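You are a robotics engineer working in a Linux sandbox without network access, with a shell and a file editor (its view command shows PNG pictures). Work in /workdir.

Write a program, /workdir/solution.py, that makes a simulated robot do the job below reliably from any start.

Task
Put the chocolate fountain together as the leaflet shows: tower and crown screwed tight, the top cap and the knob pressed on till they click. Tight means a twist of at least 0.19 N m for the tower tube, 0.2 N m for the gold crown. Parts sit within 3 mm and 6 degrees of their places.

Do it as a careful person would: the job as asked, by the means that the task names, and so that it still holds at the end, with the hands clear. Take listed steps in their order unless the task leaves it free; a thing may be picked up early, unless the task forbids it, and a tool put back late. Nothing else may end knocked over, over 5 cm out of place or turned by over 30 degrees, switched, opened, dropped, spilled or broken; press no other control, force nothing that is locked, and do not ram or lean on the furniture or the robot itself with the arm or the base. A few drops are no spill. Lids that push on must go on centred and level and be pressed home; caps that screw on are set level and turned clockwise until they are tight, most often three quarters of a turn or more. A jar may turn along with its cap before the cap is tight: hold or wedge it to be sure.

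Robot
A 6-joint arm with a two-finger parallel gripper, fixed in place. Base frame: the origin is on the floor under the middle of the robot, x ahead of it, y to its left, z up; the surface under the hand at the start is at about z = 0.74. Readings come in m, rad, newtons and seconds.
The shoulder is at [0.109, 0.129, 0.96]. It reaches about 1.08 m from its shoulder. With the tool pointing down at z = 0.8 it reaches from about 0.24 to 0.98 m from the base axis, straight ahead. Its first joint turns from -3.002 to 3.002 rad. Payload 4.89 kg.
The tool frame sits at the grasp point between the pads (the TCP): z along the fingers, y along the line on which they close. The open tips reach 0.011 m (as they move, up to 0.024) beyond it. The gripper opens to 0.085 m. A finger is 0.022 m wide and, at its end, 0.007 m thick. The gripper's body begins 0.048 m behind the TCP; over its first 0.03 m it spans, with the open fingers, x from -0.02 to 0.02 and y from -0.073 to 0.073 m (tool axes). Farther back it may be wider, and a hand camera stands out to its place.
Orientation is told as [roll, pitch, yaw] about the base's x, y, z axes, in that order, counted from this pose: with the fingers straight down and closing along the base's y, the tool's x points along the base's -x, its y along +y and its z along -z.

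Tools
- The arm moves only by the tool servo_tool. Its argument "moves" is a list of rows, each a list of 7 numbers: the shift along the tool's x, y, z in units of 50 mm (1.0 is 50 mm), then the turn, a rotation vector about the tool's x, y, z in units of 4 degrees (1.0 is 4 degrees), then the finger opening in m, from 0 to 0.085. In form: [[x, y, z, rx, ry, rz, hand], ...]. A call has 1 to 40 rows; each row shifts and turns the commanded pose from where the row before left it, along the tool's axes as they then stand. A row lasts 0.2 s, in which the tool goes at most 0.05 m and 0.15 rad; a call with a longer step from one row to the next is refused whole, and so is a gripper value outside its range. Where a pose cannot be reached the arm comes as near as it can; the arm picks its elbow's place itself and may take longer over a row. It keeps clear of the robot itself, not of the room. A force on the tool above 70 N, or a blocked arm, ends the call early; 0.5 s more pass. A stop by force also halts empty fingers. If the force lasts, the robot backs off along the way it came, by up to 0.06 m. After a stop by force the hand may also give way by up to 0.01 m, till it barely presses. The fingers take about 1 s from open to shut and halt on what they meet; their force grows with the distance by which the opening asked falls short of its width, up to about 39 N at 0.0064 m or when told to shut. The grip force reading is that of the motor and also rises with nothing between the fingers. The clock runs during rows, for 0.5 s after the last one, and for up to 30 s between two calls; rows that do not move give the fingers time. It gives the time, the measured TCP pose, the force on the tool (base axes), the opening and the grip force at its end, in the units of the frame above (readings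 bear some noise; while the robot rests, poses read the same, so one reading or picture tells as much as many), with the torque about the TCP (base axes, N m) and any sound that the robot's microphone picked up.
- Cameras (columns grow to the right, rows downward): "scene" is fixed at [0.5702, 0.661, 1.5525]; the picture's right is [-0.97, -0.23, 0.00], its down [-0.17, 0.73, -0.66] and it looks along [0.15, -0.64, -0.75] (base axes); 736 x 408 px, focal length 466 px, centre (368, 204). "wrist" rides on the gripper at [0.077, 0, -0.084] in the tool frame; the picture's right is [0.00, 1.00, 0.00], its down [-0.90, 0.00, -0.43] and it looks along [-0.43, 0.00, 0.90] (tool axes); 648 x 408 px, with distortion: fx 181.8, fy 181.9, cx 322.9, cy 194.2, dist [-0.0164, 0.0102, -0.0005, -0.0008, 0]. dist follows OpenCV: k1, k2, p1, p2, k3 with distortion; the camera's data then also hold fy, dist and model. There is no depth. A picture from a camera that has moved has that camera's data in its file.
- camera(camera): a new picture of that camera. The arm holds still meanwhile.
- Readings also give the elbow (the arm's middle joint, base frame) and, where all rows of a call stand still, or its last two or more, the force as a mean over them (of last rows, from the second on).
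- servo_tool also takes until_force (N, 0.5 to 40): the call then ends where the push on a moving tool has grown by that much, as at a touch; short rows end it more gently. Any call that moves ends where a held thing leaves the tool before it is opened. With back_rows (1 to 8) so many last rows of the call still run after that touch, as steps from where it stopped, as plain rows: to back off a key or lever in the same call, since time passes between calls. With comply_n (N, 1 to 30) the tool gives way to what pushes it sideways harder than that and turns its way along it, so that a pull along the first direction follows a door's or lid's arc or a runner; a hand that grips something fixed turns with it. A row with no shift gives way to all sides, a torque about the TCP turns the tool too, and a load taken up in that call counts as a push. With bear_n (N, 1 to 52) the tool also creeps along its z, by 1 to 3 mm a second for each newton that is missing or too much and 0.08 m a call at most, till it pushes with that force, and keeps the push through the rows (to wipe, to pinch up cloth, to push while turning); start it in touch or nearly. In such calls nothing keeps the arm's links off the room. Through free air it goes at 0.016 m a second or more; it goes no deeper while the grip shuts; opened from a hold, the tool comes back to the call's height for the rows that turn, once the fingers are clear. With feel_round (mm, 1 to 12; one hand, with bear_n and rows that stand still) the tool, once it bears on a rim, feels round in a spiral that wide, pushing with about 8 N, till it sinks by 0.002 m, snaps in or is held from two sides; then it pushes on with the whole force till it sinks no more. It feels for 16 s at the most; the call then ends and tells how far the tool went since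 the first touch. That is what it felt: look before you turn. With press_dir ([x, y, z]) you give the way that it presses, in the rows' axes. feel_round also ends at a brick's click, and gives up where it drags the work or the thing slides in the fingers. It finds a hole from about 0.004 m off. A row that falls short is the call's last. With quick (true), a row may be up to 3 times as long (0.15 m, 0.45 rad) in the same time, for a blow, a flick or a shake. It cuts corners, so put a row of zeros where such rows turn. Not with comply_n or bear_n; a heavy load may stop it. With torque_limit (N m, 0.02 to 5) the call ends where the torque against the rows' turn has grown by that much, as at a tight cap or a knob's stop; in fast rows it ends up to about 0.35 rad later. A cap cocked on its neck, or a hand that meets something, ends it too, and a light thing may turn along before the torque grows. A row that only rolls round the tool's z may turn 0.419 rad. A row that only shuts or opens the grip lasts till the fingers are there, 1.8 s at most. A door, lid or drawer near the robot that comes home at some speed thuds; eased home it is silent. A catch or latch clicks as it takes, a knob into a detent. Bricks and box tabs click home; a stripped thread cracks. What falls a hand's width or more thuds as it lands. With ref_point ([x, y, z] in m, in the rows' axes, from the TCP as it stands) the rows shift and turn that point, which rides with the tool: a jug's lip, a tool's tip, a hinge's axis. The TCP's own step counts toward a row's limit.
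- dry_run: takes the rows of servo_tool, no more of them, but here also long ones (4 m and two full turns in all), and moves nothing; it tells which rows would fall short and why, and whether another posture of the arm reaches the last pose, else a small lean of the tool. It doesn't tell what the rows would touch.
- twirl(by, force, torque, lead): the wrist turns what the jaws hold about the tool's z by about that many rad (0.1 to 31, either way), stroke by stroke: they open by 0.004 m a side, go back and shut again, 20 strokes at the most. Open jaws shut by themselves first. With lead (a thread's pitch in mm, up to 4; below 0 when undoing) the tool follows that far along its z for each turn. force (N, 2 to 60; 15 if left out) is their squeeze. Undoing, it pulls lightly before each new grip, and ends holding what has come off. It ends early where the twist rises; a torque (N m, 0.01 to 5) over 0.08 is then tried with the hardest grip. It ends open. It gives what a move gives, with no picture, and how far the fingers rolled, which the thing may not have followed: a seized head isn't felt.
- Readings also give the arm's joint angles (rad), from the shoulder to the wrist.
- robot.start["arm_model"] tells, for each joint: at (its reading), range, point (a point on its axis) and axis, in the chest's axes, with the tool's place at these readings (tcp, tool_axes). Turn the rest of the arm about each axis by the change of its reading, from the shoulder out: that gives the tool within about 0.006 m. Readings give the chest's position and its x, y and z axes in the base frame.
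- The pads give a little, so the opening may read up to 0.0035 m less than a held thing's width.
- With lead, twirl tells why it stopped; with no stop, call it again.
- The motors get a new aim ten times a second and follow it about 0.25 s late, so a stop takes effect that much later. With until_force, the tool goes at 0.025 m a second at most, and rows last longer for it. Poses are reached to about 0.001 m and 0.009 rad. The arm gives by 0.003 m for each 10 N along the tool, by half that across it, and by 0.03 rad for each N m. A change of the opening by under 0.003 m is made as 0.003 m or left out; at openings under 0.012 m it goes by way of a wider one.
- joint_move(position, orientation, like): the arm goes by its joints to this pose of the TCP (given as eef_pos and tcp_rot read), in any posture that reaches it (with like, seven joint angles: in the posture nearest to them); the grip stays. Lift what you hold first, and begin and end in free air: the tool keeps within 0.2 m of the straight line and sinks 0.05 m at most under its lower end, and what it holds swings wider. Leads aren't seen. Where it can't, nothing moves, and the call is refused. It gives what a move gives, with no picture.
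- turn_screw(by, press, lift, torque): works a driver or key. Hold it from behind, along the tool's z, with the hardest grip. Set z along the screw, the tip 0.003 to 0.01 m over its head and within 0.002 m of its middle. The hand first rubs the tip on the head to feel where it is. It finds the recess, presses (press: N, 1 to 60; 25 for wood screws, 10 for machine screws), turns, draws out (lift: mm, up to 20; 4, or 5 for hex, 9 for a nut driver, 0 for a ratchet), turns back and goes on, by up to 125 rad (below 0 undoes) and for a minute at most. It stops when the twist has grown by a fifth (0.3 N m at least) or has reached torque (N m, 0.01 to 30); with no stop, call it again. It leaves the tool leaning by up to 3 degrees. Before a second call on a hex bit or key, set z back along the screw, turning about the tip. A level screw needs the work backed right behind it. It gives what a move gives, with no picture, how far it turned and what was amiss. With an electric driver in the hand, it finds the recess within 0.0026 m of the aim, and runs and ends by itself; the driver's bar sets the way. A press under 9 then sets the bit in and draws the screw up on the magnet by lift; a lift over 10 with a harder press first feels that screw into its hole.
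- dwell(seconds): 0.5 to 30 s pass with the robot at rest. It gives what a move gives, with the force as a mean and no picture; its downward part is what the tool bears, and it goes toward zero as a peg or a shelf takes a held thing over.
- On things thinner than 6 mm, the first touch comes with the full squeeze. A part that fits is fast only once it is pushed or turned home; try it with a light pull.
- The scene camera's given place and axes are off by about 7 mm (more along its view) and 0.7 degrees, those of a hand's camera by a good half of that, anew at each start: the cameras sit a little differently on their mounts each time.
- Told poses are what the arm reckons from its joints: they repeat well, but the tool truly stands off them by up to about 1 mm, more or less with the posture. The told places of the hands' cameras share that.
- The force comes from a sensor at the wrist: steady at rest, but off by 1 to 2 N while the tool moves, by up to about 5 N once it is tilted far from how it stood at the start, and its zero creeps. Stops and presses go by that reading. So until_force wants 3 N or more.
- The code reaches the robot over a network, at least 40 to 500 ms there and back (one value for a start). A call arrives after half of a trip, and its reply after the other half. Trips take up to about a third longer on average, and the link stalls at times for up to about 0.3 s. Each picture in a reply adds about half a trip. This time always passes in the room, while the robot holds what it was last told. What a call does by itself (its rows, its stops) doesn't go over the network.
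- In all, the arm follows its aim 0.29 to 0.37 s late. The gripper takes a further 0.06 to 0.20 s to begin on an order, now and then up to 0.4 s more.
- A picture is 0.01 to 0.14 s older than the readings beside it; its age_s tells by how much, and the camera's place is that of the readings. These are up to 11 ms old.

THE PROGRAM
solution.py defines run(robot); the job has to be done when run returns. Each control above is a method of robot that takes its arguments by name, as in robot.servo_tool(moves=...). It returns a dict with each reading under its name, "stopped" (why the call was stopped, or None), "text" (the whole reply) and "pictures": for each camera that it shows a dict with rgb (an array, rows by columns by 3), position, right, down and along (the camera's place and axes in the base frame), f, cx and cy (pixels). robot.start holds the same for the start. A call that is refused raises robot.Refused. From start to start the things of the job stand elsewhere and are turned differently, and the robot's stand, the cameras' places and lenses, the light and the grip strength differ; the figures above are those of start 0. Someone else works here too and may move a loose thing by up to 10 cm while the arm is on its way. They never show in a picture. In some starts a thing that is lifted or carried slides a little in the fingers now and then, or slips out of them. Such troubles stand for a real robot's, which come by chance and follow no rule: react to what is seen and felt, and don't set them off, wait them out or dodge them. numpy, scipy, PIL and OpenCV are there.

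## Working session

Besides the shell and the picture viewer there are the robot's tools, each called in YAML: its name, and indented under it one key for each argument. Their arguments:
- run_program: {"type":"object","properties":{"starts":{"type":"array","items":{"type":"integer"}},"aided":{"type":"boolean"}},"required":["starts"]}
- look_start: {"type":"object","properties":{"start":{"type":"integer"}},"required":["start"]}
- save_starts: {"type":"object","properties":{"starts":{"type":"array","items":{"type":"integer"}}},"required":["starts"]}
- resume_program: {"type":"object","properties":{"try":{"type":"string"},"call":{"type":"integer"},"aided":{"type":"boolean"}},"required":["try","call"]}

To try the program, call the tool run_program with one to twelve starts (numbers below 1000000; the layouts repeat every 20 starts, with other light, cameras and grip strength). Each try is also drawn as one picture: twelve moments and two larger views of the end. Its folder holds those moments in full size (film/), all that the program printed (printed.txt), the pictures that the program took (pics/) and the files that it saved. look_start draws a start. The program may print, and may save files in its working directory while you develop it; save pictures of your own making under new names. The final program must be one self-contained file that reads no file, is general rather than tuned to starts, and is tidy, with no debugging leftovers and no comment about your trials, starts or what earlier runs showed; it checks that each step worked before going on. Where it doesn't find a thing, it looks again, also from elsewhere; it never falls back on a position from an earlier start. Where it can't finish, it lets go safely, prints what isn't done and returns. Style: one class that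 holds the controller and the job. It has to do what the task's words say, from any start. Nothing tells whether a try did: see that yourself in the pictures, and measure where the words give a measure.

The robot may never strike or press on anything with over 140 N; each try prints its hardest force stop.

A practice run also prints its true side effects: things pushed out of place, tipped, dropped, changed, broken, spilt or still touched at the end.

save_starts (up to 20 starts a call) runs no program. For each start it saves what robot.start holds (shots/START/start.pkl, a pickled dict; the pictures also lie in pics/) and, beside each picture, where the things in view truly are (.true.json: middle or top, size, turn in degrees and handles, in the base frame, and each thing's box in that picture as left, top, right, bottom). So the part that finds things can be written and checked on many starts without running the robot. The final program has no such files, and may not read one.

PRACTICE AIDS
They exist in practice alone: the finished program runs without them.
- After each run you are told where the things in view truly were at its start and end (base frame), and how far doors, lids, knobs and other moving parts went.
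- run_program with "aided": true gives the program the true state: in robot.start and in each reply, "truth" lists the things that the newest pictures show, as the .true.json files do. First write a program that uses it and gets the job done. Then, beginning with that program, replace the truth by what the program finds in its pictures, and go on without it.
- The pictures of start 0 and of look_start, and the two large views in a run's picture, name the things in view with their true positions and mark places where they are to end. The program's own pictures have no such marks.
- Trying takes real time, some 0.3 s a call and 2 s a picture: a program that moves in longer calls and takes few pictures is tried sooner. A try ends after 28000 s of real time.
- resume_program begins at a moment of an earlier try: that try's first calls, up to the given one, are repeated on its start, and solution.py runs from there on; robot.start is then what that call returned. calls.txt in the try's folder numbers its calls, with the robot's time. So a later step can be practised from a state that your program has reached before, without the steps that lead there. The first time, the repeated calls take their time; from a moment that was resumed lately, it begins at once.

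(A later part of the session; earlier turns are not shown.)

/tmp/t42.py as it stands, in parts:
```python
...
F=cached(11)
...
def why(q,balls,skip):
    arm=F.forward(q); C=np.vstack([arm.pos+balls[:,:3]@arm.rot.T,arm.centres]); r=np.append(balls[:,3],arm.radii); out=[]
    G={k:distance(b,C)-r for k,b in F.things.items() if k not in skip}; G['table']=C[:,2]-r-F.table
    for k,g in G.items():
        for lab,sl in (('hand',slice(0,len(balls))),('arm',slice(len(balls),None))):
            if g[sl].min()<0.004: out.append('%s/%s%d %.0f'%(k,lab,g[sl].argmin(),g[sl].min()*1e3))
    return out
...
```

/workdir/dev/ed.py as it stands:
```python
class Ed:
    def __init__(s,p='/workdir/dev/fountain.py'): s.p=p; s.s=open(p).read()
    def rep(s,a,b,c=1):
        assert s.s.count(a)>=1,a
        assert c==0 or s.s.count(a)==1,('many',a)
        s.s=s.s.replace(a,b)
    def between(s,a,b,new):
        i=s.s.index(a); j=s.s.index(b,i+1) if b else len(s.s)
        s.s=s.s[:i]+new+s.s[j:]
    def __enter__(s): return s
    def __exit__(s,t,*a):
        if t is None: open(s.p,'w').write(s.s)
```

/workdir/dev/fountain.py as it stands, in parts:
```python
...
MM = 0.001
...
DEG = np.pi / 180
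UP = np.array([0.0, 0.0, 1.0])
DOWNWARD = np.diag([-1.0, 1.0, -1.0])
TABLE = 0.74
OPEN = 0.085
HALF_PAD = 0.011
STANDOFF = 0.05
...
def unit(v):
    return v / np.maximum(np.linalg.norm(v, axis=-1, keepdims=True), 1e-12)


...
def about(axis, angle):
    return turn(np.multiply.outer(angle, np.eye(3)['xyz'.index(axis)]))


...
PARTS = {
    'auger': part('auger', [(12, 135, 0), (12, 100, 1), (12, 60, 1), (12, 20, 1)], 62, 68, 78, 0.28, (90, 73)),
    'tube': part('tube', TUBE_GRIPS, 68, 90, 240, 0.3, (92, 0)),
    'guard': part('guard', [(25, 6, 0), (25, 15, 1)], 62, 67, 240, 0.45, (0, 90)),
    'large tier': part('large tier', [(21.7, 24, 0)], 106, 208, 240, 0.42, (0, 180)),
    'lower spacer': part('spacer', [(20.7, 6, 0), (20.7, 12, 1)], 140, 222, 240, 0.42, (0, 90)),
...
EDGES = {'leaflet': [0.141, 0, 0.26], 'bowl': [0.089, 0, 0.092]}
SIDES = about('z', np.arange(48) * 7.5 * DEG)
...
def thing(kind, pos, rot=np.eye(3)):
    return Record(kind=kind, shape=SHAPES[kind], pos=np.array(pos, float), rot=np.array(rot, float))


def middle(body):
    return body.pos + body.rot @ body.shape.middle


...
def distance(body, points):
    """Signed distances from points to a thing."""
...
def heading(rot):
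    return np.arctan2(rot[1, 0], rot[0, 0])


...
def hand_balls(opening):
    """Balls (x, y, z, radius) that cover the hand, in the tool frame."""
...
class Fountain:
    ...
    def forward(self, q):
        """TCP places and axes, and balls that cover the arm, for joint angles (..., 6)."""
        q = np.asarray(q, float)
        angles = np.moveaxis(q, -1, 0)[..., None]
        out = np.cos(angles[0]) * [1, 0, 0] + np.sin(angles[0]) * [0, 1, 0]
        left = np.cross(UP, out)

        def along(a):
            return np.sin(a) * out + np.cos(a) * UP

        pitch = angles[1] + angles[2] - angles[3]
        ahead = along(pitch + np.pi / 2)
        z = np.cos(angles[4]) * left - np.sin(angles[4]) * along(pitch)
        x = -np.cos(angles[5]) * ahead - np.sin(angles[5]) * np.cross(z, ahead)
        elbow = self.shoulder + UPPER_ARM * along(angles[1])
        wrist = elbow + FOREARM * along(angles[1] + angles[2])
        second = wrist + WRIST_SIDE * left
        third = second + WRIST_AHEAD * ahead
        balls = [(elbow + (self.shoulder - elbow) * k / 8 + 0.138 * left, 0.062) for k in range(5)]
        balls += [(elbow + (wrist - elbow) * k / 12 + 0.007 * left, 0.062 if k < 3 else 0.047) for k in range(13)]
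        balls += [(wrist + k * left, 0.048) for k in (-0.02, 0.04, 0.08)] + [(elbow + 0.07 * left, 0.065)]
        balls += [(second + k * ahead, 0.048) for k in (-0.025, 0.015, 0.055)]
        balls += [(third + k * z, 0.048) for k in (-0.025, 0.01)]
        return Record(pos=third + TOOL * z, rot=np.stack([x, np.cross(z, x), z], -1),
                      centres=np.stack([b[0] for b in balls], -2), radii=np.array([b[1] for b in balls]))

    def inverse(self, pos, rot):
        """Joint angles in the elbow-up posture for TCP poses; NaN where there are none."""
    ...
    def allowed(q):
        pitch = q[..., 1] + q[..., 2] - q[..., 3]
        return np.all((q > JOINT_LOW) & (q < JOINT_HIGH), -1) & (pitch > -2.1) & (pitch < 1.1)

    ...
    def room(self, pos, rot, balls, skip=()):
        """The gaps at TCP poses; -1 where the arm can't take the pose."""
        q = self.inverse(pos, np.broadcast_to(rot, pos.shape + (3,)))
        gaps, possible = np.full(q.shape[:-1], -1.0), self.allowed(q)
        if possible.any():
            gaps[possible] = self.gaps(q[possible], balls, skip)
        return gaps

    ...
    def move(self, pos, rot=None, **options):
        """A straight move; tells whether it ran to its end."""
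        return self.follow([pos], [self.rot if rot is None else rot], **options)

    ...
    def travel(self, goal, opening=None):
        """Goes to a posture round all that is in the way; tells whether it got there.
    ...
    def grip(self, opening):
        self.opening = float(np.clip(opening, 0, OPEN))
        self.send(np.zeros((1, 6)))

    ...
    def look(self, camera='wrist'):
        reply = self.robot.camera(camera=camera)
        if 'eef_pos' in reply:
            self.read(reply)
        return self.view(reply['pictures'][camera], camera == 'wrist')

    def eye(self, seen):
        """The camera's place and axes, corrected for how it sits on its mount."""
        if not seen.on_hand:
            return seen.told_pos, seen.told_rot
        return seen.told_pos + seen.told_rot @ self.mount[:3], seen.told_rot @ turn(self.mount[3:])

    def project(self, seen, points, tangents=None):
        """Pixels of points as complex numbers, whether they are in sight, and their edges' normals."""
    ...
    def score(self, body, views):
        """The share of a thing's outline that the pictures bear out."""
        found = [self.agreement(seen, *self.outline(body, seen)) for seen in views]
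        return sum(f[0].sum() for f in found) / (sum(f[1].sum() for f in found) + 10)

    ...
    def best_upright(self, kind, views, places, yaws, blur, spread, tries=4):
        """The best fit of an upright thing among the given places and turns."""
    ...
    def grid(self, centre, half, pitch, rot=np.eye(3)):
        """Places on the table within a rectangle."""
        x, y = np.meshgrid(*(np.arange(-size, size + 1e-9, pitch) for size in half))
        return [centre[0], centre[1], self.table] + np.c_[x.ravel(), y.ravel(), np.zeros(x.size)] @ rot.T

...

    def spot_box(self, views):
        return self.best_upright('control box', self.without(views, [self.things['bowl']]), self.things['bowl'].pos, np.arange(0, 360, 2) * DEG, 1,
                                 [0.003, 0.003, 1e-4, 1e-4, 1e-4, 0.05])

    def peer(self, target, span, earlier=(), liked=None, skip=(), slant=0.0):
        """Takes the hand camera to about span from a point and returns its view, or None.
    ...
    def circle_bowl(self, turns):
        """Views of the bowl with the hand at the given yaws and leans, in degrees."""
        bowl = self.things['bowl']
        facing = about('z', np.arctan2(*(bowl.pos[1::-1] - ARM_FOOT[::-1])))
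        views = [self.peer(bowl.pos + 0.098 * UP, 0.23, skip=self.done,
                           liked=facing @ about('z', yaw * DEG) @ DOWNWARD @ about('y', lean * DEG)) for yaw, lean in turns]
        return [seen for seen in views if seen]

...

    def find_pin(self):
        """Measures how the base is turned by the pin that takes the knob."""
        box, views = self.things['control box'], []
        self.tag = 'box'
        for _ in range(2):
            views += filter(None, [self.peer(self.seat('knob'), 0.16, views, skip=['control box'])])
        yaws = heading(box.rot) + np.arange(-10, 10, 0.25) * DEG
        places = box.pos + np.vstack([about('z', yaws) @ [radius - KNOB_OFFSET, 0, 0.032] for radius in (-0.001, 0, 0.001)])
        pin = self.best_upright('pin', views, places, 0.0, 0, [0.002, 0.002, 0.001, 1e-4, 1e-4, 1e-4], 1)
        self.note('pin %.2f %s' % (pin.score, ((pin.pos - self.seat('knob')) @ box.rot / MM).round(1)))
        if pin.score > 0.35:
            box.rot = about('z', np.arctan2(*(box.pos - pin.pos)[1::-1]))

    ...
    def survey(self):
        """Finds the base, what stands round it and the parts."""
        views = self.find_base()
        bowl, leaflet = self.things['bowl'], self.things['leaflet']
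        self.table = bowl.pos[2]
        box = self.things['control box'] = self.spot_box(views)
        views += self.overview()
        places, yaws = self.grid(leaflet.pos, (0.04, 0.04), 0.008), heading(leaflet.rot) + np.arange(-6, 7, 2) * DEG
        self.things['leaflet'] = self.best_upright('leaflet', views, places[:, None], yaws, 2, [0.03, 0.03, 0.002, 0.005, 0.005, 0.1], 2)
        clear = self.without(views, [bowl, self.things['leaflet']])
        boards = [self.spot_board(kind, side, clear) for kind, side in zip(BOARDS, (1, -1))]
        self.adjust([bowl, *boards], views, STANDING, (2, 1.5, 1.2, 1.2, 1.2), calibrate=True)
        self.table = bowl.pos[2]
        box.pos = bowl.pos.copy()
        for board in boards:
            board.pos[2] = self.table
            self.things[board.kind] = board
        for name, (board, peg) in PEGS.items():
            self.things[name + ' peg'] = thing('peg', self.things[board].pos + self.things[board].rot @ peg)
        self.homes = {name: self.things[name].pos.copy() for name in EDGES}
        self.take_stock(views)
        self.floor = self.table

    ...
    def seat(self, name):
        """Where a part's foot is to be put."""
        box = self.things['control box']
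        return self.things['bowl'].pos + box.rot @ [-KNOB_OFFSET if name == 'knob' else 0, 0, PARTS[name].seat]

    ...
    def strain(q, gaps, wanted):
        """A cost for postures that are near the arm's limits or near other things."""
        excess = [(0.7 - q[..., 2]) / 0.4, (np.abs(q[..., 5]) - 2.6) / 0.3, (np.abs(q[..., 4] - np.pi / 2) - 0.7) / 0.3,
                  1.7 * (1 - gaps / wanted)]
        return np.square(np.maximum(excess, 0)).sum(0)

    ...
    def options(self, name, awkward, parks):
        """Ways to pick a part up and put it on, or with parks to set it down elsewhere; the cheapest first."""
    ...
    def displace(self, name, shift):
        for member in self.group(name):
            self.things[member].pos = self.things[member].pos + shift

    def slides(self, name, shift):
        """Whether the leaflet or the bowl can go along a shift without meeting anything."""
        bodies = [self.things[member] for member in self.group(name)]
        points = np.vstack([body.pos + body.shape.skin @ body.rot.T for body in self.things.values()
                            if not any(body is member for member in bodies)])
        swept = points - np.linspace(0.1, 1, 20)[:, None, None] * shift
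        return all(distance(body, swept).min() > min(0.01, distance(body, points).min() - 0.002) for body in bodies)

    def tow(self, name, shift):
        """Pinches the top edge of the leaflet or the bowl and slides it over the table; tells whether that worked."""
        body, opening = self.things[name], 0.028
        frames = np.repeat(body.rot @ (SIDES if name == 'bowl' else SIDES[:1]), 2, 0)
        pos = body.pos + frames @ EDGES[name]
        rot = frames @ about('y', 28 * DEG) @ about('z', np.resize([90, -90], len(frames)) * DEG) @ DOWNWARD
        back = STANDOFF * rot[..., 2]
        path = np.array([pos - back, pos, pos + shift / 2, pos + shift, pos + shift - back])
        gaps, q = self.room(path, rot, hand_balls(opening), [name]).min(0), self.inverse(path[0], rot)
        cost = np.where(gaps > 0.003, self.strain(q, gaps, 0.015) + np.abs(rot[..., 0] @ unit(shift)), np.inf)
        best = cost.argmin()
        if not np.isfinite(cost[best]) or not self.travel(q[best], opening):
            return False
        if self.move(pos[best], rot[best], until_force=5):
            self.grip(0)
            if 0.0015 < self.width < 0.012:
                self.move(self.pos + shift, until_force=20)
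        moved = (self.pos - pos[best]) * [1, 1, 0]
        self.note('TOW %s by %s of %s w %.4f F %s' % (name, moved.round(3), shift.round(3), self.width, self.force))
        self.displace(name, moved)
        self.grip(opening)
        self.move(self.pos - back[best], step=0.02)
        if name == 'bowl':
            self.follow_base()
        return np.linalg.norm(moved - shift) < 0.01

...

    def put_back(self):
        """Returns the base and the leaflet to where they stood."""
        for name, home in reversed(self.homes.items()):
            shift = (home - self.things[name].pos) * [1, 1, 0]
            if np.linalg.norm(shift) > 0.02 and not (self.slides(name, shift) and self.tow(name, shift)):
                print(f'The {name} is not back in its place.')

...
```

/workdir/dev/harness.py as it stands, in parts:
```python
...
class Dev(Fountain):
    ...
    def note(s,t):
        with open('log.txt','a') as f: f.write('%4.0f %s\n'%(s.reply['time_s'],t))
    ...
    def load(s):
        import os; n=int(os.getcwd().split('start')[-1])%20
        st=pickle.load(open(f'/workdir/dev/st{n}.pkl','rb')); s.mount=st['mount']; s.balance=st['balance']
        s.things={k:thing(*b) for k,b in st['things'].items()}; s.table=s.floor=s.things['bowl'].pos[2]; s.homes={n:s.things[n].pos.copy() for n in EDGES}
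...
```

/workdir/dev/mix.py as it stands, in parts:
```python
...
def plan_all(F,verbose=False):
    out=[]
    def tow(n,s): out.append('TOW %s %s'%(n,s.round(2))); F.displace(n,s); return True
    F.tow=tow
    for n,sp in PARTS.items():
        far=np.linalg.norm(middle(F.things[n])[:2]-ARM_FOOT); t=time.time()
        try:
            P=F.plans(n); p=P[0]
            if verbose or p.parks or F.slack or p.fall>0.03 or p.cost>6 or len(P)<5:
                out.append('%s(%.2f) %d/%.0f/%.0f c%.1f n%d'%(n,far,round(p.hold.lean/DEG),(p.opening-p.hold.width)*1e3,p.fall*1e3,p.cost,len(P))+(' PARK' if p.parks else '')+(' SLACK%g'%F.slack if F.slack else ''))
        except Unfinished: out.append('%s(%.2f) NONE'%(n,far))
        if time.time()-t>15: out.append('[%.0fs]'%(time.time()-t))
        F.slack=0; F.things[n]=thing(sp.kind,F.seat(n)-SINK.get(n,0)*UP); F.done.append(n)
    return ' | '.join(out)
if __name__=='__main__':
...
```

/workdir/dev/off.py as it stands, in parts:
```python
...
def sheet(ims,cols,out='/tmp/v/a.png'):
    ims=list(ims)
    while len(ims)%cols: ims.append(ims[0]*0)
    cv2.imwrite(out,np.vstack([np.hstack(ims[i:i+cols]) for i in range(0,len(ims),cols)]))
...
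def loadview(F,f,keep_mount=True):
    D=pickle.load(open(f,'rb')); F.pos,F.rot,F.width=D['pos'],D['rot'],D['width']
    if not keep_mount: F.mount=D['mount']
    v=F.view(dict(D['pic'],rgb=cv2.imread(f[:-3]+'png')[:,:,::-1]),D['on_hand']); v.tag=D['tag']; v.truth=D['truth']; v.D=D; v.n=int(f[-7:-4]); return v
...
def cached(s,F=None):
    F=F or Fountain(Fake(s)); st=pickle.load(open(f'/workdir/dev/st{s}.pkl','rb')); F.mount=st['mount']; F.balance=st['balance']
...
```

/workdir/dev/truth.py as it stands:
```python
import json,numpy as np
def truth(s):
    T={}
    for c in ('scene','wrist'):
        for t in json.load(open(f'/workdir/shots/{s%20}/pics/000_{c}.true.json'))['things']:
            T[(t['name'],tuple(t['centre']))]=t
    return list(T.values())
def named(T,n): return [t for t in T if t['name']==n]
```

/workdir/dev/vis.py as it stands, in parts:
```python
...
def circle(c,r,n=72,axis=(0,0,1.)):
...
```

View /tmp/v/a.png

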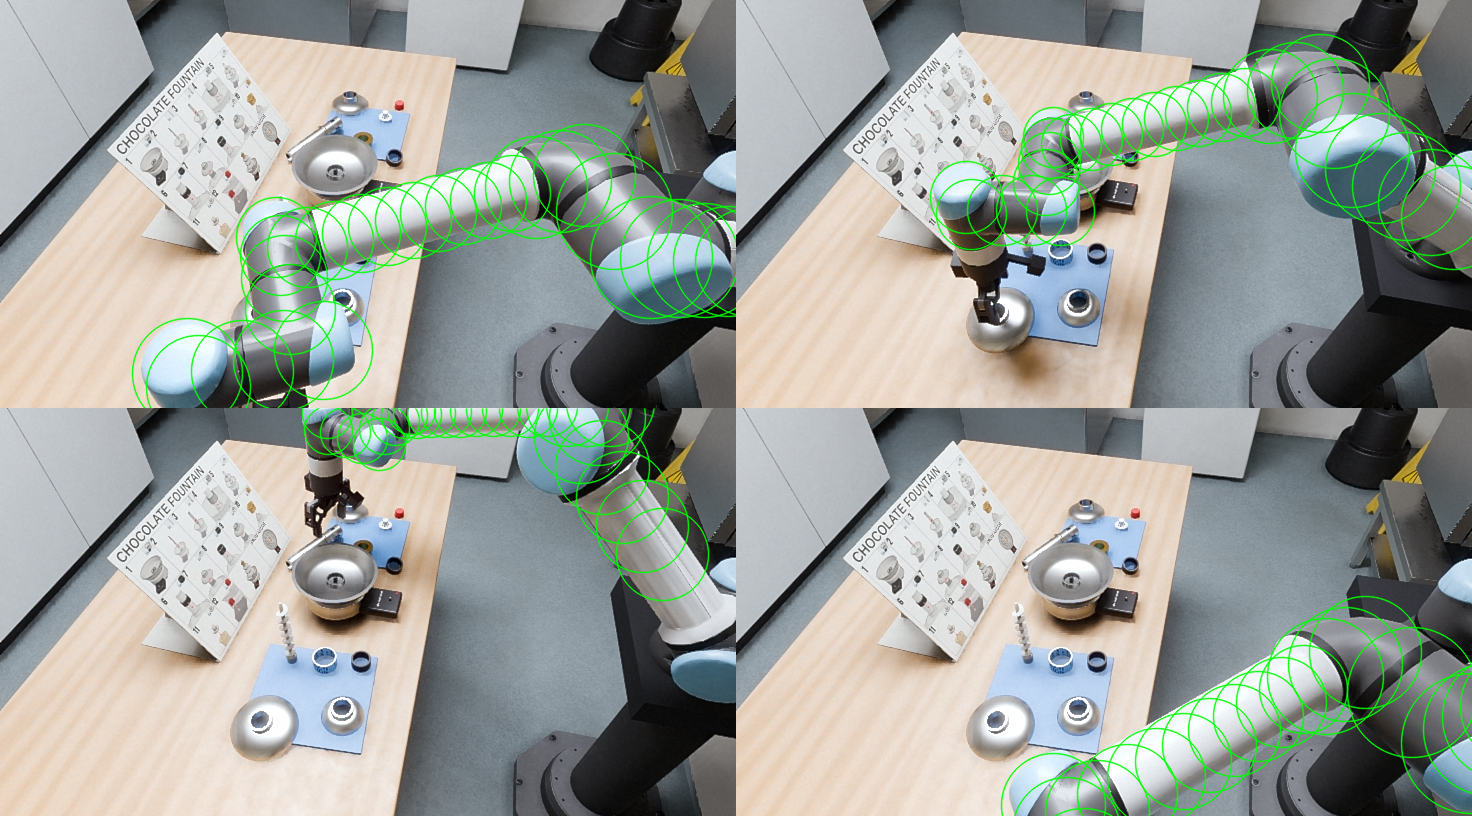

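```bash
cd /workdir && PYTHONPATH=dev python3 - <<'EOF'
from ed import Ed
with Ed() as e:
    e.rep("""        balls = [(elbow + (self.shoulder - elbow) * k / 8 + 0.138 * left, 0.062) for k in range(5)]
""","""        balls = [(elbow + (self.shoulder - elbow) * k / 10 + side * left, 0.068) for k in range(6) for side in (0.11, 0.17)]
""")
    e.between("    def tow(self, name, shift):","    def put_back(self):",'''    def pinch(self, name, shift):
        """The TCP pose at which to take the top edge of the leaflet or the bowl for a shift; None if there is none."""
        body = self.things[name]
        frames = np.repeat(body.rot @ (SIDES if name == 'bowl' else SIDES[:1]), 2, 0)
        pos = body.pos + frames @ EDGES[name]
        rot = frames @ about('y', 28 * DEG) @ about('z', np.resize([90, -90], len(frames)) * DEG) @ DOWNWARD
        path, gaps = np.array([pos - STANDOFF * rot[..., 2], pos]), 1.0
        for share in (0, 0.5, 1):
            self.displace(name, share * shift)
            gaps = np.minimum(gaps, self.room(path + share * shift, rot, hand_balls(0.028), [name]).min(0))
            self.displace(name, -share * shift)
        cost = self.strain(self.inverse(pos, rot), gaps, 0.015) + np.abs(rot[..., 0] @ unit(shift))
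        best = np.where(gaps > 0.003, cost, np.inf).argmin()
        return (pos[best], rot[best]) if gaps[best] > 0.003 else None

    def tow(self, name, goal):
        """Slides the leaflet or the bowl over the table to a place; tells whether it got there."""
        measure = self.follow_base if name == 'bowl' else self.follow_leaflet
        for _ in range(3):
            measure()
            shift = (goal - self.things[name].pos) * [1, 1, 0]
            if np.linalg.norm(shift) < 0.012:
                return True
            pose = self.slides(name, shift) and self.pinch(name, shift)
            if not pose or not self.travel(self.inverse(pose[0] - STANDOFF * pose[1][:, 2], pose[1]), 0.028):
                break
            if self.move(*pose, until_force=5):
                self.grip(0)
                if 0.0015 < self.width < 0.012:
                    self.move(self.pos + shift, until_force=20)
                    self.displace(name, (self.pos - pose[0]) * [1, 1, 0])
            self.note('TOW %s by %s of %s w %.4f F %s' % (name, (self.pos - pose[0]).round(3), shift.round(3), self.width, self.force))
            self.grip(0.028)
            self.move(self.pos - STANDOFF * self.rot[:, 2], step=0.02)
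        return False

    def helps(self, name, goals):
        """Whether a part could be put on with the leaflet or the bowl at other places."""
        shifts = {other: goal - self.things[other].pos for other, goal in goals.items()}
        done, possible = [], True
        for other, shift in shifts.items():
            possible = possible and (shift[2] > 1 or self.slides(other, shift) and self.pinch(other, shift))
            self.displace(other, shift)
        possible = possible and self.options(name, False, False)
        for other, shift in shifts.items():
            self.displace(other, -shift)
        return bool(possible)

    def make_room(self, name):
        """Slides the leaflet aside, or draws the base nearer, if that brings a part and its place within reach."""
        leaflet, toward = self.things['leaflet'], unit((self.shoulder - self.homes['bowl']) * [1, 1, 0])
        asides = [{'leaflet': self.homes['leaflet'] + leaflet.rot @ [x, way * y, 0]}
                  for y in (0, 0.12, 0.22, 0.32) for x in (0, -0.05) for way in (1, -1)]
        for nearer in [{}] + [{'bowl': self.homes['bowl'] + way * toward} for way in (0.04, 0.08, 0.11)]:
            if self.helps(name, {'leaflet': leaflet.pos + 2 * UP, **nearer}):
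                for goals in ({**aside, **nearer} for aside in [{}] + asides):
                    if self.helps(name, goals):
                        return all(self.tow(other, goal) for other, goal in goals.items())
        return False

''')
    e.rep("        done, possible = [], True\n","        possible = True\n")
    e.rep("""            shift = (home - self.things[name].pos) * [1, 1, 0]
            if np.linalg.norm(shift) > 0.02 and not (self.slides(name, shift) and self.tow(name, shift)):
""","""            if np.linalg.norm(home - self.things[name].pos) > 0.02 and not self.tow(name, home):
""")
    e.rep("""        places, yaws = self.grid(leaflet.pos, (0.04, 0.04), 0.008), heading(leaflet.rot) + np.arange(-6, 7, 2) * DEG
        self.things['leaflet'] = self.best_upright('leaflet', views, places[:, None], yaws, 2, [0.03, 0.03, 0.002, 0.005, 0.005, 0.1], 2)
""","""        self.things['leaflet'] = self.fit_leaflet(views)
""")
    e.rep("""        bowl, leaflet = self.things['bowl'], self.things['leaflet']
        self.table = bowl.pos[2]
""","""        bowl = self.things['bowl']
        self.table = bowl.pos[2]
""")
    e.rep("""    def spot_box(self, views):""","""    def fit_leaflet(self, views):
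        \"\"\"The leaflet's best fit near where it is thought to be.\"\"\"
        leaflet = self.things['leaflet']
        places, yaws = self.grid(leaflet.pos, (0.056, 0.056), 0.008), heading(leaflet.rot) + np.arange(-8, 9, 2) * DEG
        return self.best_upright('leaflet', views, places[:, None], yaws, 2, [0.03, 0.03, 0.002, 0.005, 0.005, 0.1], 2)

    def spot_box(self, views):""")
    e.rep("""    def find_pin(self):""","""    def follow_leaflet(self):
        \"\"\"Measures the leaflet again.\"\"\"
        leaflet, views = self.things['leaflet'], []
        for side in (-0.1, 0.1):
            views += filter(None, [self.peer(leaflet.pos + leaflet.rot @ [0.09, side, 0.17], 0.3, skip=self.things)])
        fitted = self.fit_leaflet(views) if views else leaflet
        self.note('FOLLOW LEAFLET %.2f %s' % (self.score(fitted, views), ((fitted.pos - leaflet.pos) / MM).round(1)))
        if self.score(fitted, views) > 0.35:
            self.things['leaflet'] = fitted

    def find_pin(self):""")
with Ed('/workdir/dev/mix.py') as e:
    e.rep("def tow(n,s): out","def tow(n,g): s=g-F.things[n].pos; out")
    e.rep("    return ' | '.join(out)","""    for n,h in reversed(F.homes.items()):
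        s=h-F.things[n].pos
        if np.linalg.norm(s)>0.02: out.append('back %s %s'%(n,bool(F.slides(n,s) and F.pinch(n,s)))); F.displace(n,s)
    return ' | '.join(out)""")
EOF
python3 dev/mix.py 11,11 & python3 dev/mix.py 11,0 11,4 11,5 11,6; wait
```

```text
11,0 tube(0.69) 75/16/29 c9.0 n2 | guard(0.93) -15/26/0 c1.7 n21 PARK | TOW leaflet [0.05 0.12 0.  ] | knob(0.87) NONE | [60s] | back leaflet True (72)
11,11 auger(0.81) 0/26/0 c0.3 n21 | tube(0.59) -60/16/0 c3.1 n22 | guard(0.92) -15/26/0 c1.0 n21 PARK | large tier(0.88) -30/26/0 c0.9 n166 | lower spacer(0.75) 30/26/0 c1.0 n21 | middle tier(0.68) -7/26/0 c0.8 n260 | upper spacer(0.86) -7/26/0 c0.6 n38 | TOW leaflet [ 0.02 -0.32  0.  ] | small tier(1.03) -45/26/0 c3.7 n6 | crown(0.75) 7/26/0 c0.5 n36 | cap(0.77) -7/26/0 c0.5 n102 | knob(0.78) NONE | [70s] | back leaflet True (83)
11,4 guard(0.92) -7/26/0 c1.0 n21 PARK | TOW leaflet [0.05 0.12 0.  ] | small tier(1.07) -52/26/5 c4.7 n3 | knob(0.88) NONE | [51s] | back leaflet True (65)
11,5 lower spacer(1.00) NONE | TOW leaflet [0.04 0.12 0.  ] | knob(0.83) NONE | [55s] | back leaflet True (68)
11,6 guard(0.92) -7/26/0 c1.2 n21 PARK | TOW leaflet [0.04 0.12 0.  ] | knob(0.88) NONE | [55s] | back leaflet True (66)
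```

```bash
cd /workdir && cat > /tmp/t47.py <<'EOF'
import sys; sys.path.insert(0,'/workdir/dev'); sys.path.insert(0,'/tmp')
import t42; from t42 import *
for n in list(PARTS)[:10]: F.things[n]=thing(PARTS[n].kind,F.seat(n)-SINK.get(n,0)*UP); F.done.append(n)
body=F.things['bowl']; frames=np.repeat(body.rot@SIDES[::3],2,0); pos=body.pos+frames@EDGES['bowl']
rot=frames@about('y',28*DEG)@about('z',np.resize([90,-90],len(frames))*DEG)@DOWNWARD
for k,(p,R) in enumerate(zip(pos,rot)):
    q=F.inverse(p,R)
    if F.allowed(q): print((p-body.pos).round(2),k%2,q.round(1),why(q,hand_balls(0.028),['bowl']))
EOF
python3 /tmp/t47.py | tail -n +2
```

```text
[0.03 0.08 0.09] 0 [-0.2  1.1  0.7  1.7  2.1 -3. ] ['large tier/hand10 2']
[0.03 0.08 0.09] 1 [-0.2  1.1  0.7  1.7  2.1  0.2] ['large tier/hand83 2']
[-0.    0.09  0.09] 0 [-0.2  0.9  1.2  2.2  2.   2.9] ['large tier/hand10 2']
[-0.    0.09  0.09] 1 [-0.2  0.9  1.2  2.2  2.  -0.3] ['large tier/hand83 2']
[-0.03  0.08  0.09] 0 [-0.3  0.8  1.5  2.6  1.9  2.4] ['large tier/hand10 2']
[-0.03  0.08  0.09] 1 [-0.3  0.8  1.5  2.6  1.9 -0.7] ['large tier/hand83 2']
[-0.06  0.06  0.09] 0 [-0.4  0.7  1.7  2.8  1.8  1.9] ['large tier/hand10 2']
[-0.06  0.06  0.09] 1 [-0.4  0.7  1.7  2.8  1.8 -1.2] ['large tier/hand83 2']
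[-0.08  0.03  0.09] 0 [-0.5  0.7  1.8  2.9  1.5  1.5] ['leaflet/arm25 -30', 'large tier/hand10 2']
[-0.08  0.03  0.09] 1 [-0.5  0.7  1.8  2.9  1.5 -1.7] ['leaflet/arm25 -30', 'large tier/hand83 2']
[-0.09  0.    0.09] 0 [-0.6  0.7  1.7  2.8  1.3  1. ] ['leaflet/arm25 -44', 'large tier/hand10 2']
[-0.09  0.    0.09] 1 [-0.6  0.7  1.7  2.8  1.3 -2.1] ['leaflet/arm25 -44', 'large tier/hand83 2']
[-0.08 -0.03  0.09] 0 [-0.7  0.7  1.6  2.5  1.1  0.5] ['leaflet/arm25 -32', 'large tier/hand10 2']
[-0.08 -0.03  0.09] 1 [-0.7  0.7  1.6  2.5  1.1 -2.6] ['leaflet/arm25 -32', 'large tier/hand83 2']
[-0.06 -0.06  0.09] 0 [-0.7  0.8  1.3  2.2  1.1  0.1] ['leaflet/arm25 -0', 'large tier/hand10 2']
[-0.03 -0.08  0.09] 0 [-0.7  1.   0.9  1.7  1.1 -0.4] ['large tier/hand10 2']
[-0.03 -0.08  0.09] 1 [-0.7  1.   0.9  1.7  1.1  2.8] ['large tier/hand83 2']
[-0.   -0.09  0.09] 0 [-0.7  1.3  0.2  1.2  1.2 -0.7] ['leaflet/arm3 -18', 'large tier/hand10 2']
[-0.   -0.09  0.09] 1 [-0.7  1.3  0.2  1.2  1.2  2.4] ['leaflet/arm3 -18', 'large tier/hand83 2']
```

```bash
cd /workdir && sed -i 's/hand_balls(0.028)/hand_balls(NIP)/; s/pose\[1\]), 0.028):/pose[1]), NIP):/; s/self.grip(0.028)/self.grip(NIP)/; s/^OPEN = 0.085/OPEN = 0.085\nNIP = 0.022/' dev/fountain.py && grep -n '0\.028\|NIP' dev/fountain.py; python3 dev/mix.py 11,11 & python3 dev/mix.py 11,0 11,4 11,5 11,6; wait
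```

```text
21:NIP = 0.022
1294:            gaps = np.minimum(gaps, self.room(path + share * shift, rot, hand_balls(NIP), [name]).min(0))
1309:            if not pose or not self.travel(self.inverse(pose[0] - STANDOFF * pose[1][:, 2], pose[1]), NIP):
1317:            self.grip(NIP)
11,0 tube(0.69) 75/16/29 c9.0 n2 | guard(0.93) -15/26/0 c1.7 n21 PARK | TOW leaflet [0.05 0.12 0.  ] | TOW leaflet [-0.05 -0.12 -0.  ] | TOW bowl [-0.08  0.02  0.  ] | [34s] | back bowl True (48)
11,11 auger(0.81) 0/26/0 c0.3 n21 | tube(0.59) -60/16/0 c3.1 n22 | guard(0.92) -15/26/0 c1.0 n21 PARK | large tier(0.88) -30/26/0 c0.9 n166 | lower spacer(0.75) 30/26/0 c1.0 n21 | middle tier(0.68) -7/26/0 c0.8 n260 | upper spacer(0.86) -7/26/0 c0.6 n38 | TOW leaflet [ 0.02 -0.32  0.  ] | small tier(1.03) -45/26/0 c3.7 n6 | crown(0.75) 7/26/0 c0.5 n36 | cap(0.77) -7/26/0 c0.5 n102 | TOW bowl [-0.08  0.02  0.  ] | knob(0.78) 7/26/0 c1.1 n21 | [41s] | back bowl True | back leaflet True (57)
11,4 guard(0.92) -7/26/0 c1.0 n21 PARK | TOW leaflet [0.05 0.12 0.  ] | small tier(1.07) -52/26/5 c4.7 n3 | TOW leaflet [-0.05 -0.12 -0.  ] | TOW bowl [-0.08  0.02  0.  ] | [26s] | back bowl True (41)
11,5 TOW leaflet [ 0.02 -0.32 -0.  ] | TOW bowl [-0.1   0.03  0.  ] | small tier(1.06) NONE | back bowl True | back leaflet True (18)
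11,6 guard(0.92) -7/26/0 c1.2 n21 PARK | TOW leaflet [0.04 0.12 0.  ] | TOW leaflet [-0.04 -0.12 -0.  ] | TOW bowl [-0.08  0.02  0.  ] | [28s] | back bowl True (40)
```

run_program:
  starts: [11,51]
  aided: true

```text
start 11: the program ran to its end; ended at 911 s after 446 calls; force stops 0; side effects: none; picture: runs/033_start11/film.png
truly, at the start (base frame, m): fountain base middle [0.876, -0.253, 0.789], turned 92.0 degrees; auger middle [0.751, -0.427, 0.837], turned 89.0 degrees; pierced guard ring middle [0.874, -0.428, 0.761], turned 71.0 degrees; large fountain tier middle [0.698, -0.605, 0.762], turned -123.0 degrees; black spacer middle [0.692, -0.399, 0.756], turned 172.0 degrees; middle fountain tier middle [0.74, 0.005, 0.765], turned 91.0 degrees; black spacer middle [0.919, 0.049, 0.759], turned 78.0 degrees; small fountain tier middle [0.938, -0.532, 0.764], turned 3.0 degrees; tower tube middle [0.639, -0.113, 0.76], turned 2.0 degrees; gold crown middle [0.806, -0.095, 0.761], turned 84.0 degrees; white top cap middle [0.831, -0.014, 0.761], turned 62.0 degrees; red knob middle [0.83, 0.103, 0.749], turned -35.0 degrees; fountain leaflet middle [0.531, -0.253, 0.873], turned 94.0 degrees
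truly, at the end (base frame, m): fountain base middle [0.819, -0.232, 0.789], turned 95.0 degrees; large fountain tier middle [0.79, -0.234, 0.863], turned -96.0 degrees; middle fountain tier middle [0.789, -0.235, 0.905], turned 80.0 degrees; small fountain tier middle [0.79, -0.235, 0.947], turned 14.0 degrees; gold crown middle [0.789, -0.235, 0.977], turned -60.0 degrees; white top cap middle [0.789, -0.235, 0.997], turned 53.0 degrees; red knob middle [0.917, -0.223, 0.78], turned -75.0 degrees; fountain leaflet middle [0.528, -0.241, 0.873], turned 93.0 degrees; blue peg board middle [0.81, -0.024, 0.752], turned 90.0 degrees
The bowl is not back in its place.
done 11 t 911.3

start 51: the program ran to its end; ended at 984 s after 472 calls; force stops 0; side effects: none; picture: runs/033_start51/film.png
truly, at the start (base frame, m): fountain base middle [0.875, -0.253, 0.789], turned 92.0 degrees; auger middle [0.75, -0.427, 0.837], turned 89.0 degrees; pierced guard ring middle [0.873, -0.428, 0.761], turned 71.0 degrees; large fountain tier middle [0.698, -0.606, 0.762], turned -123.0 degrees; black spacer middle [0.692, -0.399, 0.756], turned 172.0 degrees; middle fountain tier middle [0.74, 0.005, 0.765], turned 91.0 degrees; black spacer middle [0.919, 0.049, 0.759], turned 78.0 degrees; small fountain tier middle [0.938, -0.533, 0.764], turned 3.0 degrees; tower tube middle [0.639, -0.113, 0.76], turned 2.0 degrees; gold crown middle [0.806, -0.095, 0.761], turned 84.0 degrees; white top cap middle [0.831, -0.014, 0.761], turned 62.0 degrees; red knob middle [0.83, 0.103, 0.749], turned -35.0 degrees; fountain leaflet middle [0.531, -0.253, 0.873], turned 94.0 degrees
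truly, at the end (base frame, m): fountain base middle [0.817, -0.231, 0.789], turned 96.0 degrees; large fountain tier middle [0.788, -0.235, 0.863], turned -95.0 degrees; middle fountain tier middle [0.788, -0.235, 0.905], turned 14.0 degrees; small fountain tier middle [0.788, -0.234, 0.947], turned 16.0 degrees; gold crown middle [0.788, -0.234, 0.977], turned -60.0 degrees; white top cap middle [0.788, -0.234, 0.997], turned 54.0 degrees; red knob middle [0.915, -0.22, 0.78], turned -67.0 degrees; fountain leaflet middle [0.534, -0.254, 0.873], turned 94.0 degrees; blue tier board middle [0.809, -0.504, 0.751], turned 89.0 degrees
slipped small tier
The bowl is not back in its place.
done 11 t 983.9
```

```bash
cd /workdir && python3 dev/scan.py 033
```

```text
== 033_start11
  85 kept 0.43 err [-0.2  1.7 -0.3] tilt 0.6/0 slid 0.40 x0.98 err [-0.1  2.5  0.4] tilt 0.8/0 auger
 229 picked lean 15 w 0.0507 fall 0 c0.9 PARKS slack 0 guard
 229 PARK guard
 452 FOLLOW LEAFLET 0.48 [-8.2 -9.3 -3. ]
 473 TOW leaflet by [ 0.029 -0.31   0.   ] of [ 0.03 -0.31  0.  ] w 0.0033 F [-1.2  3.7  1.5]
 480 FOLLOW LEAFLET 0.39 [ 7.7 -3.4 -0.1]
 495 picked lean -45 w 0.0429 fall 0 c4.0 slack 0.004 small tier
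 708 FOLLOW BASE 0.57 [-0.1 -0.1  0. ]
 726 TOW bowl by [-0.072  0.022 -0.002] of [-0.076  0.025  0.   ] w 0.0063 F [15.1 -4.4  0.7]
 745 FOLLOW BASE 0.61 [2.6 1.4 0. ]
 793 FOLLOW BASE 0.60 [ 0.2 -0.2  0. ]
 808 TOW bowl by [ 0.005 -0.002 -0.001] of [ 0.069 -0.023  0.   ] w 0.0059 F [15.3 -4.5 -0.3]
 825 FOLLOW BASE 0.60 [0.1 1.  0. ]
 840 TOW bowl by [ 0.004 -0.003 -0.001] of [ 0.064 -0.021  0.   ] w 0.0059 F [ 9.8 -5.5 -0.4]
 858 FOLLOW BASE 0.61 [-0.3  2.2  0. ]
 869 TOW bowl by [ 0.004 -0.004 -0.   ] of [ 0.06  -0.021  0.   ] w 0.0037 F [11.3 -8.4 -0.7]
 878 FOLLOW LEAFLET 0.48 [-4.4  1.2  1.5]
 902 TOW leaflet by [-0.024  0.323  0.003] of [-0.024  0.322  0.   ] w 0.0030 F [-0.6  1.2 -2.6]
 909 FOLLOW LEAFLET 0.44 [-6.3  5.9 -2.3]
== 033_start51
 227 standoff 0.02 of 0.75 guard
 227 NOT PICKED lean -30 w 0.0759 fall 44 c5.2 slack 0
 247 picked lean 15 w 0.0500 fall 0 c0.7 PARKS slack 0 guard
 247 PARK guard
 259 > carry guard p[0.9571, -0.0835, 0.7887] F[0.3, -0.6, 0.1] w0.05 ['the forearm leant on something, up to 75 N', 'hardest press of base, trunk or arm so far: 75 N', '
 467 FOLLOW LEAFLET 0.55 [-3.5 -0.6  3.1]
 492 TOW leaflet by [ 0.025 -0.319 -0.   ] of [ 0.025 -0.319 -0.   ] w 0.0030 F [-1.8  1.7  2.1]
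 499 FOLLOW LEAFLET 0.48 [-5.8 -4.1 -3.2]
 513 > pick small tier p[0.9307, -0.5195, 0.8178] F[-0.3, 0.9, -0.3] w0.0085 ['hardest press of base, trunk or arm so far: 75 N', 'stops so far: 1', 'stopped in row 2: th
 513 SLIPPED small tier at [-84. 280.  45.]
 665 screwed True by 2.4 crown
 691 kept 0.50 err [ 0.1 -0.5  0.4] tilt 0.8/0 slid 0.63 x0.92 err [-0.5  0.1  0.1] tilt 7.8/0 cap
 762 FOLLOW BASE 0.58 [0.1 0.4 0.1]
 780 TOW bowl by [-0.072  0.022 -0.002] of [-0.076  0.024  0.   ] w 0.0059 F [13.7 -4.   0.3]
 798 FOLLOW BASE 0.60 [2.9 1.4 0.1]
 828 knob short 6.3 poke [0. 0.]
 831 knob short 7.3 poke [1.6 0. ]
 834 knob short 5.6 poke [0.8 1.4]
 838 knob short -1.4 poke [-0.8  1.4]
 866 FOLLOW BASE 0.61 [-0. -0.  0.]
 881 TOW bowl by [ 0.005 -0.004 -0.001] of [ 0.069 -0.023  0.   ] w 0.0059 F [11.2 -6.   0. ]
 900 FOLLOW BASE 0.62 [0.5 2.2 0. ]
 912 TOW bowl by [ 0.003 -0.003 -0.001] of [ 0.064 -0.022  0.   ] w 0.0037 F [ 8.6 -7.7 -0.1]
 930 FOLLOW BASE 0.62 [-0.2  2.1  0. ]
 941 TOW bowl by [ 0.003 -0.003 -0.   ] of [ 0.061 -0.021  0.   ] w 0.0037 F [ 7.8 -5.8  0.3]
 950 FOLLOW LEAFLET 0.68 [5.4 5.9 3.6]
 974 TOW leaflet by [-0.023  0.317 -0.   ] of [-0.021  0.318 -0.   ] w 0.0033 F [ 0.1 -2.5  2.8]
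 980 FOLLOW LEAFLET 0.42 [ 3.6 -9.  -7.5]
```

```bash
cd /workdir && cat > /tmp/t48.py <<'EOF'
import sys; sys.path.insert(0,'/workdir/dev'); sys.path.insert(0,'/tmp')
import t42; from t42 import *
for f in sorted(glob.glob('/workdir/runs/033_start51/v*.pkl')):
    D=pickle.load(open(f,'rb'))
    if 250<D['time']<259.5:
        F.things={k:thing(*b) for k,b in D['things'].items()}; print(f,D['time'],D['pos'],D['joints'],D['held'][1], middle(F.things['leaflet']))
        for z in (0.7887,0.77):
            q=F.inverse(np.array([0.9571,-0.0835,z]),D['rot']); arm=F.forward(q); g=distance(F.things['leaflet'],arm.centres)-arm.radii; print(q.round(2),(g*1e3).round())
            print({k:round((distance(b,arm.centres)-arm.radii).min()*1e3) for k,b in F.things.items()})
EOF
python3 /tmp/t48.py | tail -n +2; grep -A3 'forearm' runs/033_start51/log.txt | cut -c1-330
```

```text
/workdir/runs/033_start51/v030.pkl 253.6 [ 0.9603 -0.0879  0.821 ] [-0.309  1.103  0.752  1.981  1.339  2.063] [-0.00503977  0.          0.02925399] [ 0.52929513 -0.25253621  0.87553241]
[-0.31  1.12  0.8   2.05  1.34  2.07] [ 37.  67.  38.  69.  55.  82.  79. 106.  90. 125. 107. 138.  45.  29.
  21.  37.  50.  69.  91. 114. 133. 144. 142. 145. 152. 147. 157. 166.
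  35. 162. 187. 214. 251. 247.]
{'bowl': 78, 'leaflet': 21, 'control box': 159, 'tier board': 209, 'peg board': 159, 'auger peg': 184, 'tube peg': 146, 'middle tier': 146, 'lower spacer': 174, 'upper spacer': 172, 'cap': 148, 'knob': 192, 'large tier': 267, 'small tier': 256, 'crown': 135, 'auger': 25, 'tube': 22}
[-0.31  1.15  0.8   2.08  1.34  2.07] [ 30.  62.  32.  64.  51.  79.  78. 103.  89. 124. 105. 137.  38.  22.
  15.  34.  48.  69.  90. 108. 127. 137. 135. 138. 145. 139. 150. 158.
  29. 155. 180. 208. 245. 241.]
{'bowl': 62, 'leaflet': 15, 'control box': 143, 'tier board': 194, 'peg board': 141, 'auger peg': 169, 'tube peg': 128, 'middle tier': 130, 'lower spacer': 158, 'upper spacer': 157, 'cap': 132, 'knob': 178, 'large tier': 258, 'small tier': 246, 'crown': 117, 'auger': 17, 'tube': 15}
 259 > carry guard p[0.9571, -0.0835, 0.7887] F[0.3, -0.6, 0.1] w0.05 ['the forearm leant on something, up to 75 N', 'hardest press of base, trunk or arm so far: 75 N', 'stops so far: 1', 'stopped in row 5: the arm was blocked (forearm on something outside); the commanded pose is now the measured o']
 266 GUARD v32 inspect S0.79 trust 1.75 err [-0.1 -0.8  0.5] tilt 0.2/0
 271 standoff 0.68 of 0.79
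 280 picked lean -45 w 0.0496 fall 0 c1.6 slack 0
```

```bash
cd /workdir && cat > solution.py <<'EOF'
import sys; sys.path.insert(0,'/workdir/dev')
from harness import *
def run(robot):
    F=Dev(robot); F.load(); L=F.things['leaflet']
    for k in list(F.things):
        if k in PARTS: pass
    def gap(q):
        arm=F.forward(q); g=distance(L,arm.centres)-arm.radii; return g
    # (q1, q3, pitch): lower by q2
    for q1,q3,pitch in ((-0.3,0.8,-0.9),(-0.75,0.8,-0.9),(-0.3,1.4,-1.2),(-0.62,1.0,-1.1),(-0.3,1.75,-1.2),(-0.3,0.3,-1.3)):
        q2=0.3
        mk=lambda q2: np.array([q1,q2,q3,q2+q3-pitch,1.57,0])
        while gap(mk(q2)).min()>0.04: q2+=0.005
        if not F.travel(mk(q2)): print('no',q1,q3); continue
        for i in range(22):
            q2+=0.004/(0.45 if q3<1.2 else 0.5); p=F.forward(mk(q2))
            if F.gaps(mk(q2),hand_balls(OPEN),['leaflet'])<0.005: print('hand limit',(gap(F.joints).min()*1e3).round()); break
            F.move(p.pos,p.rot); g=gap(F.joints)
            if F.reply['stopped'] or 'leant' in F.reply['text'] or np.linalg.norm(F.pos-p.pos)>0.003:
                gc=gap(mk(q2)); print(q1,q3,'asked gap',(gc.min()*1e3).round(),'ball',gc.argmin(),'now',(g.min()*1e3).round(),[l for l in F.reply['text'].split('\n') if 'leant' in l]); break
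        p=F.forward(mk(q2-0.15)); F.move(p.pos,p.rot); F.look('scene'); print([(t['centre'],t['yaw']) for t in F.truth if 'leaf' in t['name']])
EOF
```

```text
(no output)
```

run_program:
  starts: [11]
  aided: true

```text
start 11: the program ran to its end; ended at 150 s after 145 calls; force stops 0; side effects: none; picture: runs/034_start11/film.png
truly, at the start (base frame, m): fountain base middle [0.876, -0.253, 0.789], turned 92.0 degrees; auger middle [0.751, -0.427, 0.837], turned 89.0 degrees; pierced guard ring middle [0.874, -0.428, 0.761], turned 71.0 degrees; large fountain tier middle [0.698, -0.605, 0.762], turned -123.0 degrees; black spacer middle [0.692, -0.399, 0.756], turned 172.0 degrees; middle fountain tier middle [0.74, 0.005, 0.765], turned 91.0 degrees; black spacer middle [0.919, 0.049, 0.759], turned 78.0 degrees; small fountain tier middle [0.938, -0.532, 0.764], turned 3.0 degrees; tower tube middle [0.639, -0.113, 0.76], turned 2.0 degrees; gold crown middle [0.806, -0.095, 0.761], turned 84.0 degrees; white top cap middle [0.831, -0.014, 0.761], turned 62.0 degrees; red knob middle [0.83, 0.103, 0.749], turned -35.0 degrees; fountain leaflet middle [0.531, -0.253, 0.873], turned 94.0 degrees
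truly, at the end (base frame, m): fountain base middle [0.876, -0.253, 0.789], turned 92.0 degrees; auger middle [0.751, -0.427, 0.837], turned 89.0 degrees; pierced guard ring middle [0.874, -0.428, 0.761], turned 71.0 degrees; large fountain tier middle [0.698, -0.605, 0.762], turned -123.0 degrees; black spacer middle [0.692, -0.399, 0.756], turned 172.0 degrees; middle fountain tier middle [0.74, 0.005, 0.765], turned 91.0 degrees; black spacer middle [0.919, 0.049, 0.759], turned 78.0 degrees; small fountain tier middle [0.938, -0.532, 0.764], turned 3.0 degrees; tower tube middle [0.639, -0.113, 0.76], turned 2.0 degrees; gold crown middle [0.806, -0.095, 0.761], turned 84.0 degrees; white top cap middle [0.831, -0.014, 0.761], turned 62.0 degrees; red knob middle [0.83, 0.103, 0.749], turned -35.0 degrees
[]
-0.75 0.8 asked gap -14.0 ball 19 now -13.0 ['the forearm leant on something, up to 5 N']
[]
[]
-0.62 1.0 asked gap -13.0 ball 18 now -12.0 ['the forearm leant on something, up to 7 N']
[]
[([0.53, -0.253, 0.873], 94.0)]
-0.3 0.3 asked gap -4.0 ball 28 now -4.0 ['the upper arm leant on something, up to 18 N']
[]
```

```bash
cd /workdir && awk '$2>250 && $2<262' runs/033_start51/calls.txt; cat > solution.py <<'EOF'
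import sys; sys.path.insert(0,'/workdir/dev')
from harness import *
def run(robot):
    robot.start.setdefault('chest position',[0,0,0.96])
    F=Dev(robot); F.opening=0.0
    for i in range(20):
        F.move(F.pos-0.004*UP); L=[l for l in F.reply['text'].split('\n') if 'leant' in l or 'stopped' in l]
        if L or F.force[2]>4: print(F.pos,F.joints,F.force,L); break
    F.look('scene')
EOF
```

```text
117 253.6 s servo_tool
118 253.8 s camera
119 255.0 s servo_tool
120 259.2 s servo_tool
121 260.6 s servo_tool
```

resume_program:
  try: "033_start51"
  call: 119
  aided: true

```text
start 51: the program ran to its end; ended at 263 s after 9 calls; force stops 0; side effects: fo tower is still touched; fo guard is still touched; picture: runs/035_start51/film.png
truly, at the start (base frame, m): fountain base middle [0.875, -0.253, 0.789], turned 92.0 degrees; auger middle [0.75, -0.427, 0.837], turned 89.0 degrees; pierced guard ring middle [0.873, -0.428, 0.761], turned 71.0 degrees; large fountain tier middle [0.698, -0.606, 0.762], turned -123.0 degrees; black spacer middle [0.692, -0.399, 0.756], turned 172.0 degrees; middle fountain tier middle [0.74, 0.005, 0.765], turned 91.0 degrees; black spacer middle [0.919, 0.049, 0.759], turned 78.0 degrees; small fountain tier middle [0.938, -0.533, 0.764], turned 3.0 degrees; tower tube middle [0.639, -0.113, 0.76], turned 2.0 degrees; gold crown middle [0.806, -0.095, 0.761], turned 84.0 degrees; white top cap middle [0.831, -0.014, 0.761], turned 62.0 degrees; red knob middle [0.83, 0.103, 0.749], turned -35.0 degrees; fountain leaflet middle [0.531, -0.253, 0.873], turned 94.0 degrees
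truly, at the end (base frame, m): fountain base middle [0.875, -0.253, 0.789], turned 92.0 degrees; pierced guard ring middle [0.962, -0.085, 0.775], turned 101.0 degrees; large fountain tier middle [0.698, -0.606, 0.762], turned -123.0 degrees; middle fountain tier middle [0.74, 0.005, 0.765], turned 91.0 degrees; black spacer middle [0.919, 0.049, 0.759], turned 78.0 degrees; small fountain tier middle [0.938, -0.533, 0.764], turned 3.0 degrees; gold crown middle [0.806, -0.095, 0.761], turned 84.0 degrees; white top cap middle [0.831, -0.014, 0.761], turned 62.0 degrees; red knob middle [0.83, 0.103, 0.749], turned -35.0 degrees; blue peg board middle [0.81, -0.024, 0.752], turned 90.0 degrees; blue tier board middle [0.809, -0.504, 0.751], turned 89.0 degrees
[ 0.9604 -0.0874  0.7913] [-0.307  1.138  0.757  2.018  1.342  2.065] [ 0.3 -0.6  0.3] ['the forearm leant on something, up to 10 N']
```

```bash
cd /workdir && cat > /tmp/t46.py <<'EOF'
import sys; sys.path.insert(0,'/workdir/dev')
from off import *
F=cached(11)
f=sorted(glob.glob('/workdir/runs/035_start51/v*.pkl'))[-1]
v=loadview(F,f); im=cv2.imread(f[:-3]+'png'); k=4; p0=F.project(v,np.array([[0.8,-0.22,0.97]]))[0][0]; x0,y0=max(int(p0.real)-90,0),max(int(p0.imag)-70,0)
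im=cv2.resize(im[y0:y0+150,x0:x0+180],None,fx=k,fy=k,interpolation=cv2.INTER_CUBIC); raw=im.copy(); arm=F.forward(v.D['joints']); eye,R=F.eye(v)
for c,r in list(zip(arm.centres,arm.radii))[23:]:
    l=(c-eye)@R; p=F.project(v,c[None])[0][0]
    cv2.circle(im,(int((p.real-x0)*k),int((p.imag-y0)*k)),int(k*v.lens[0,0]*r*np.linalg.norm(l)**.5/l[2]**1.5),(0,255,0),1,cv2.LINE_AA)
sheet([raw,im],2)
print(F.things['bowl'].pos,[ (t['name'],t['centre'],t.get('foot_top_z')) for t in v.truth if t['name'] in('auger','tower tube')])
EOF
python3 /tmp/t46.py
```

```text
[ 0.84616124 -0.25322812  0.7400187 ] [('auger', [0.846, -0.255, 0.891], [0.802, 0.98]), ('tower tube', [0.846, -0.254, 0.888], [0.802, 0.974])]
```

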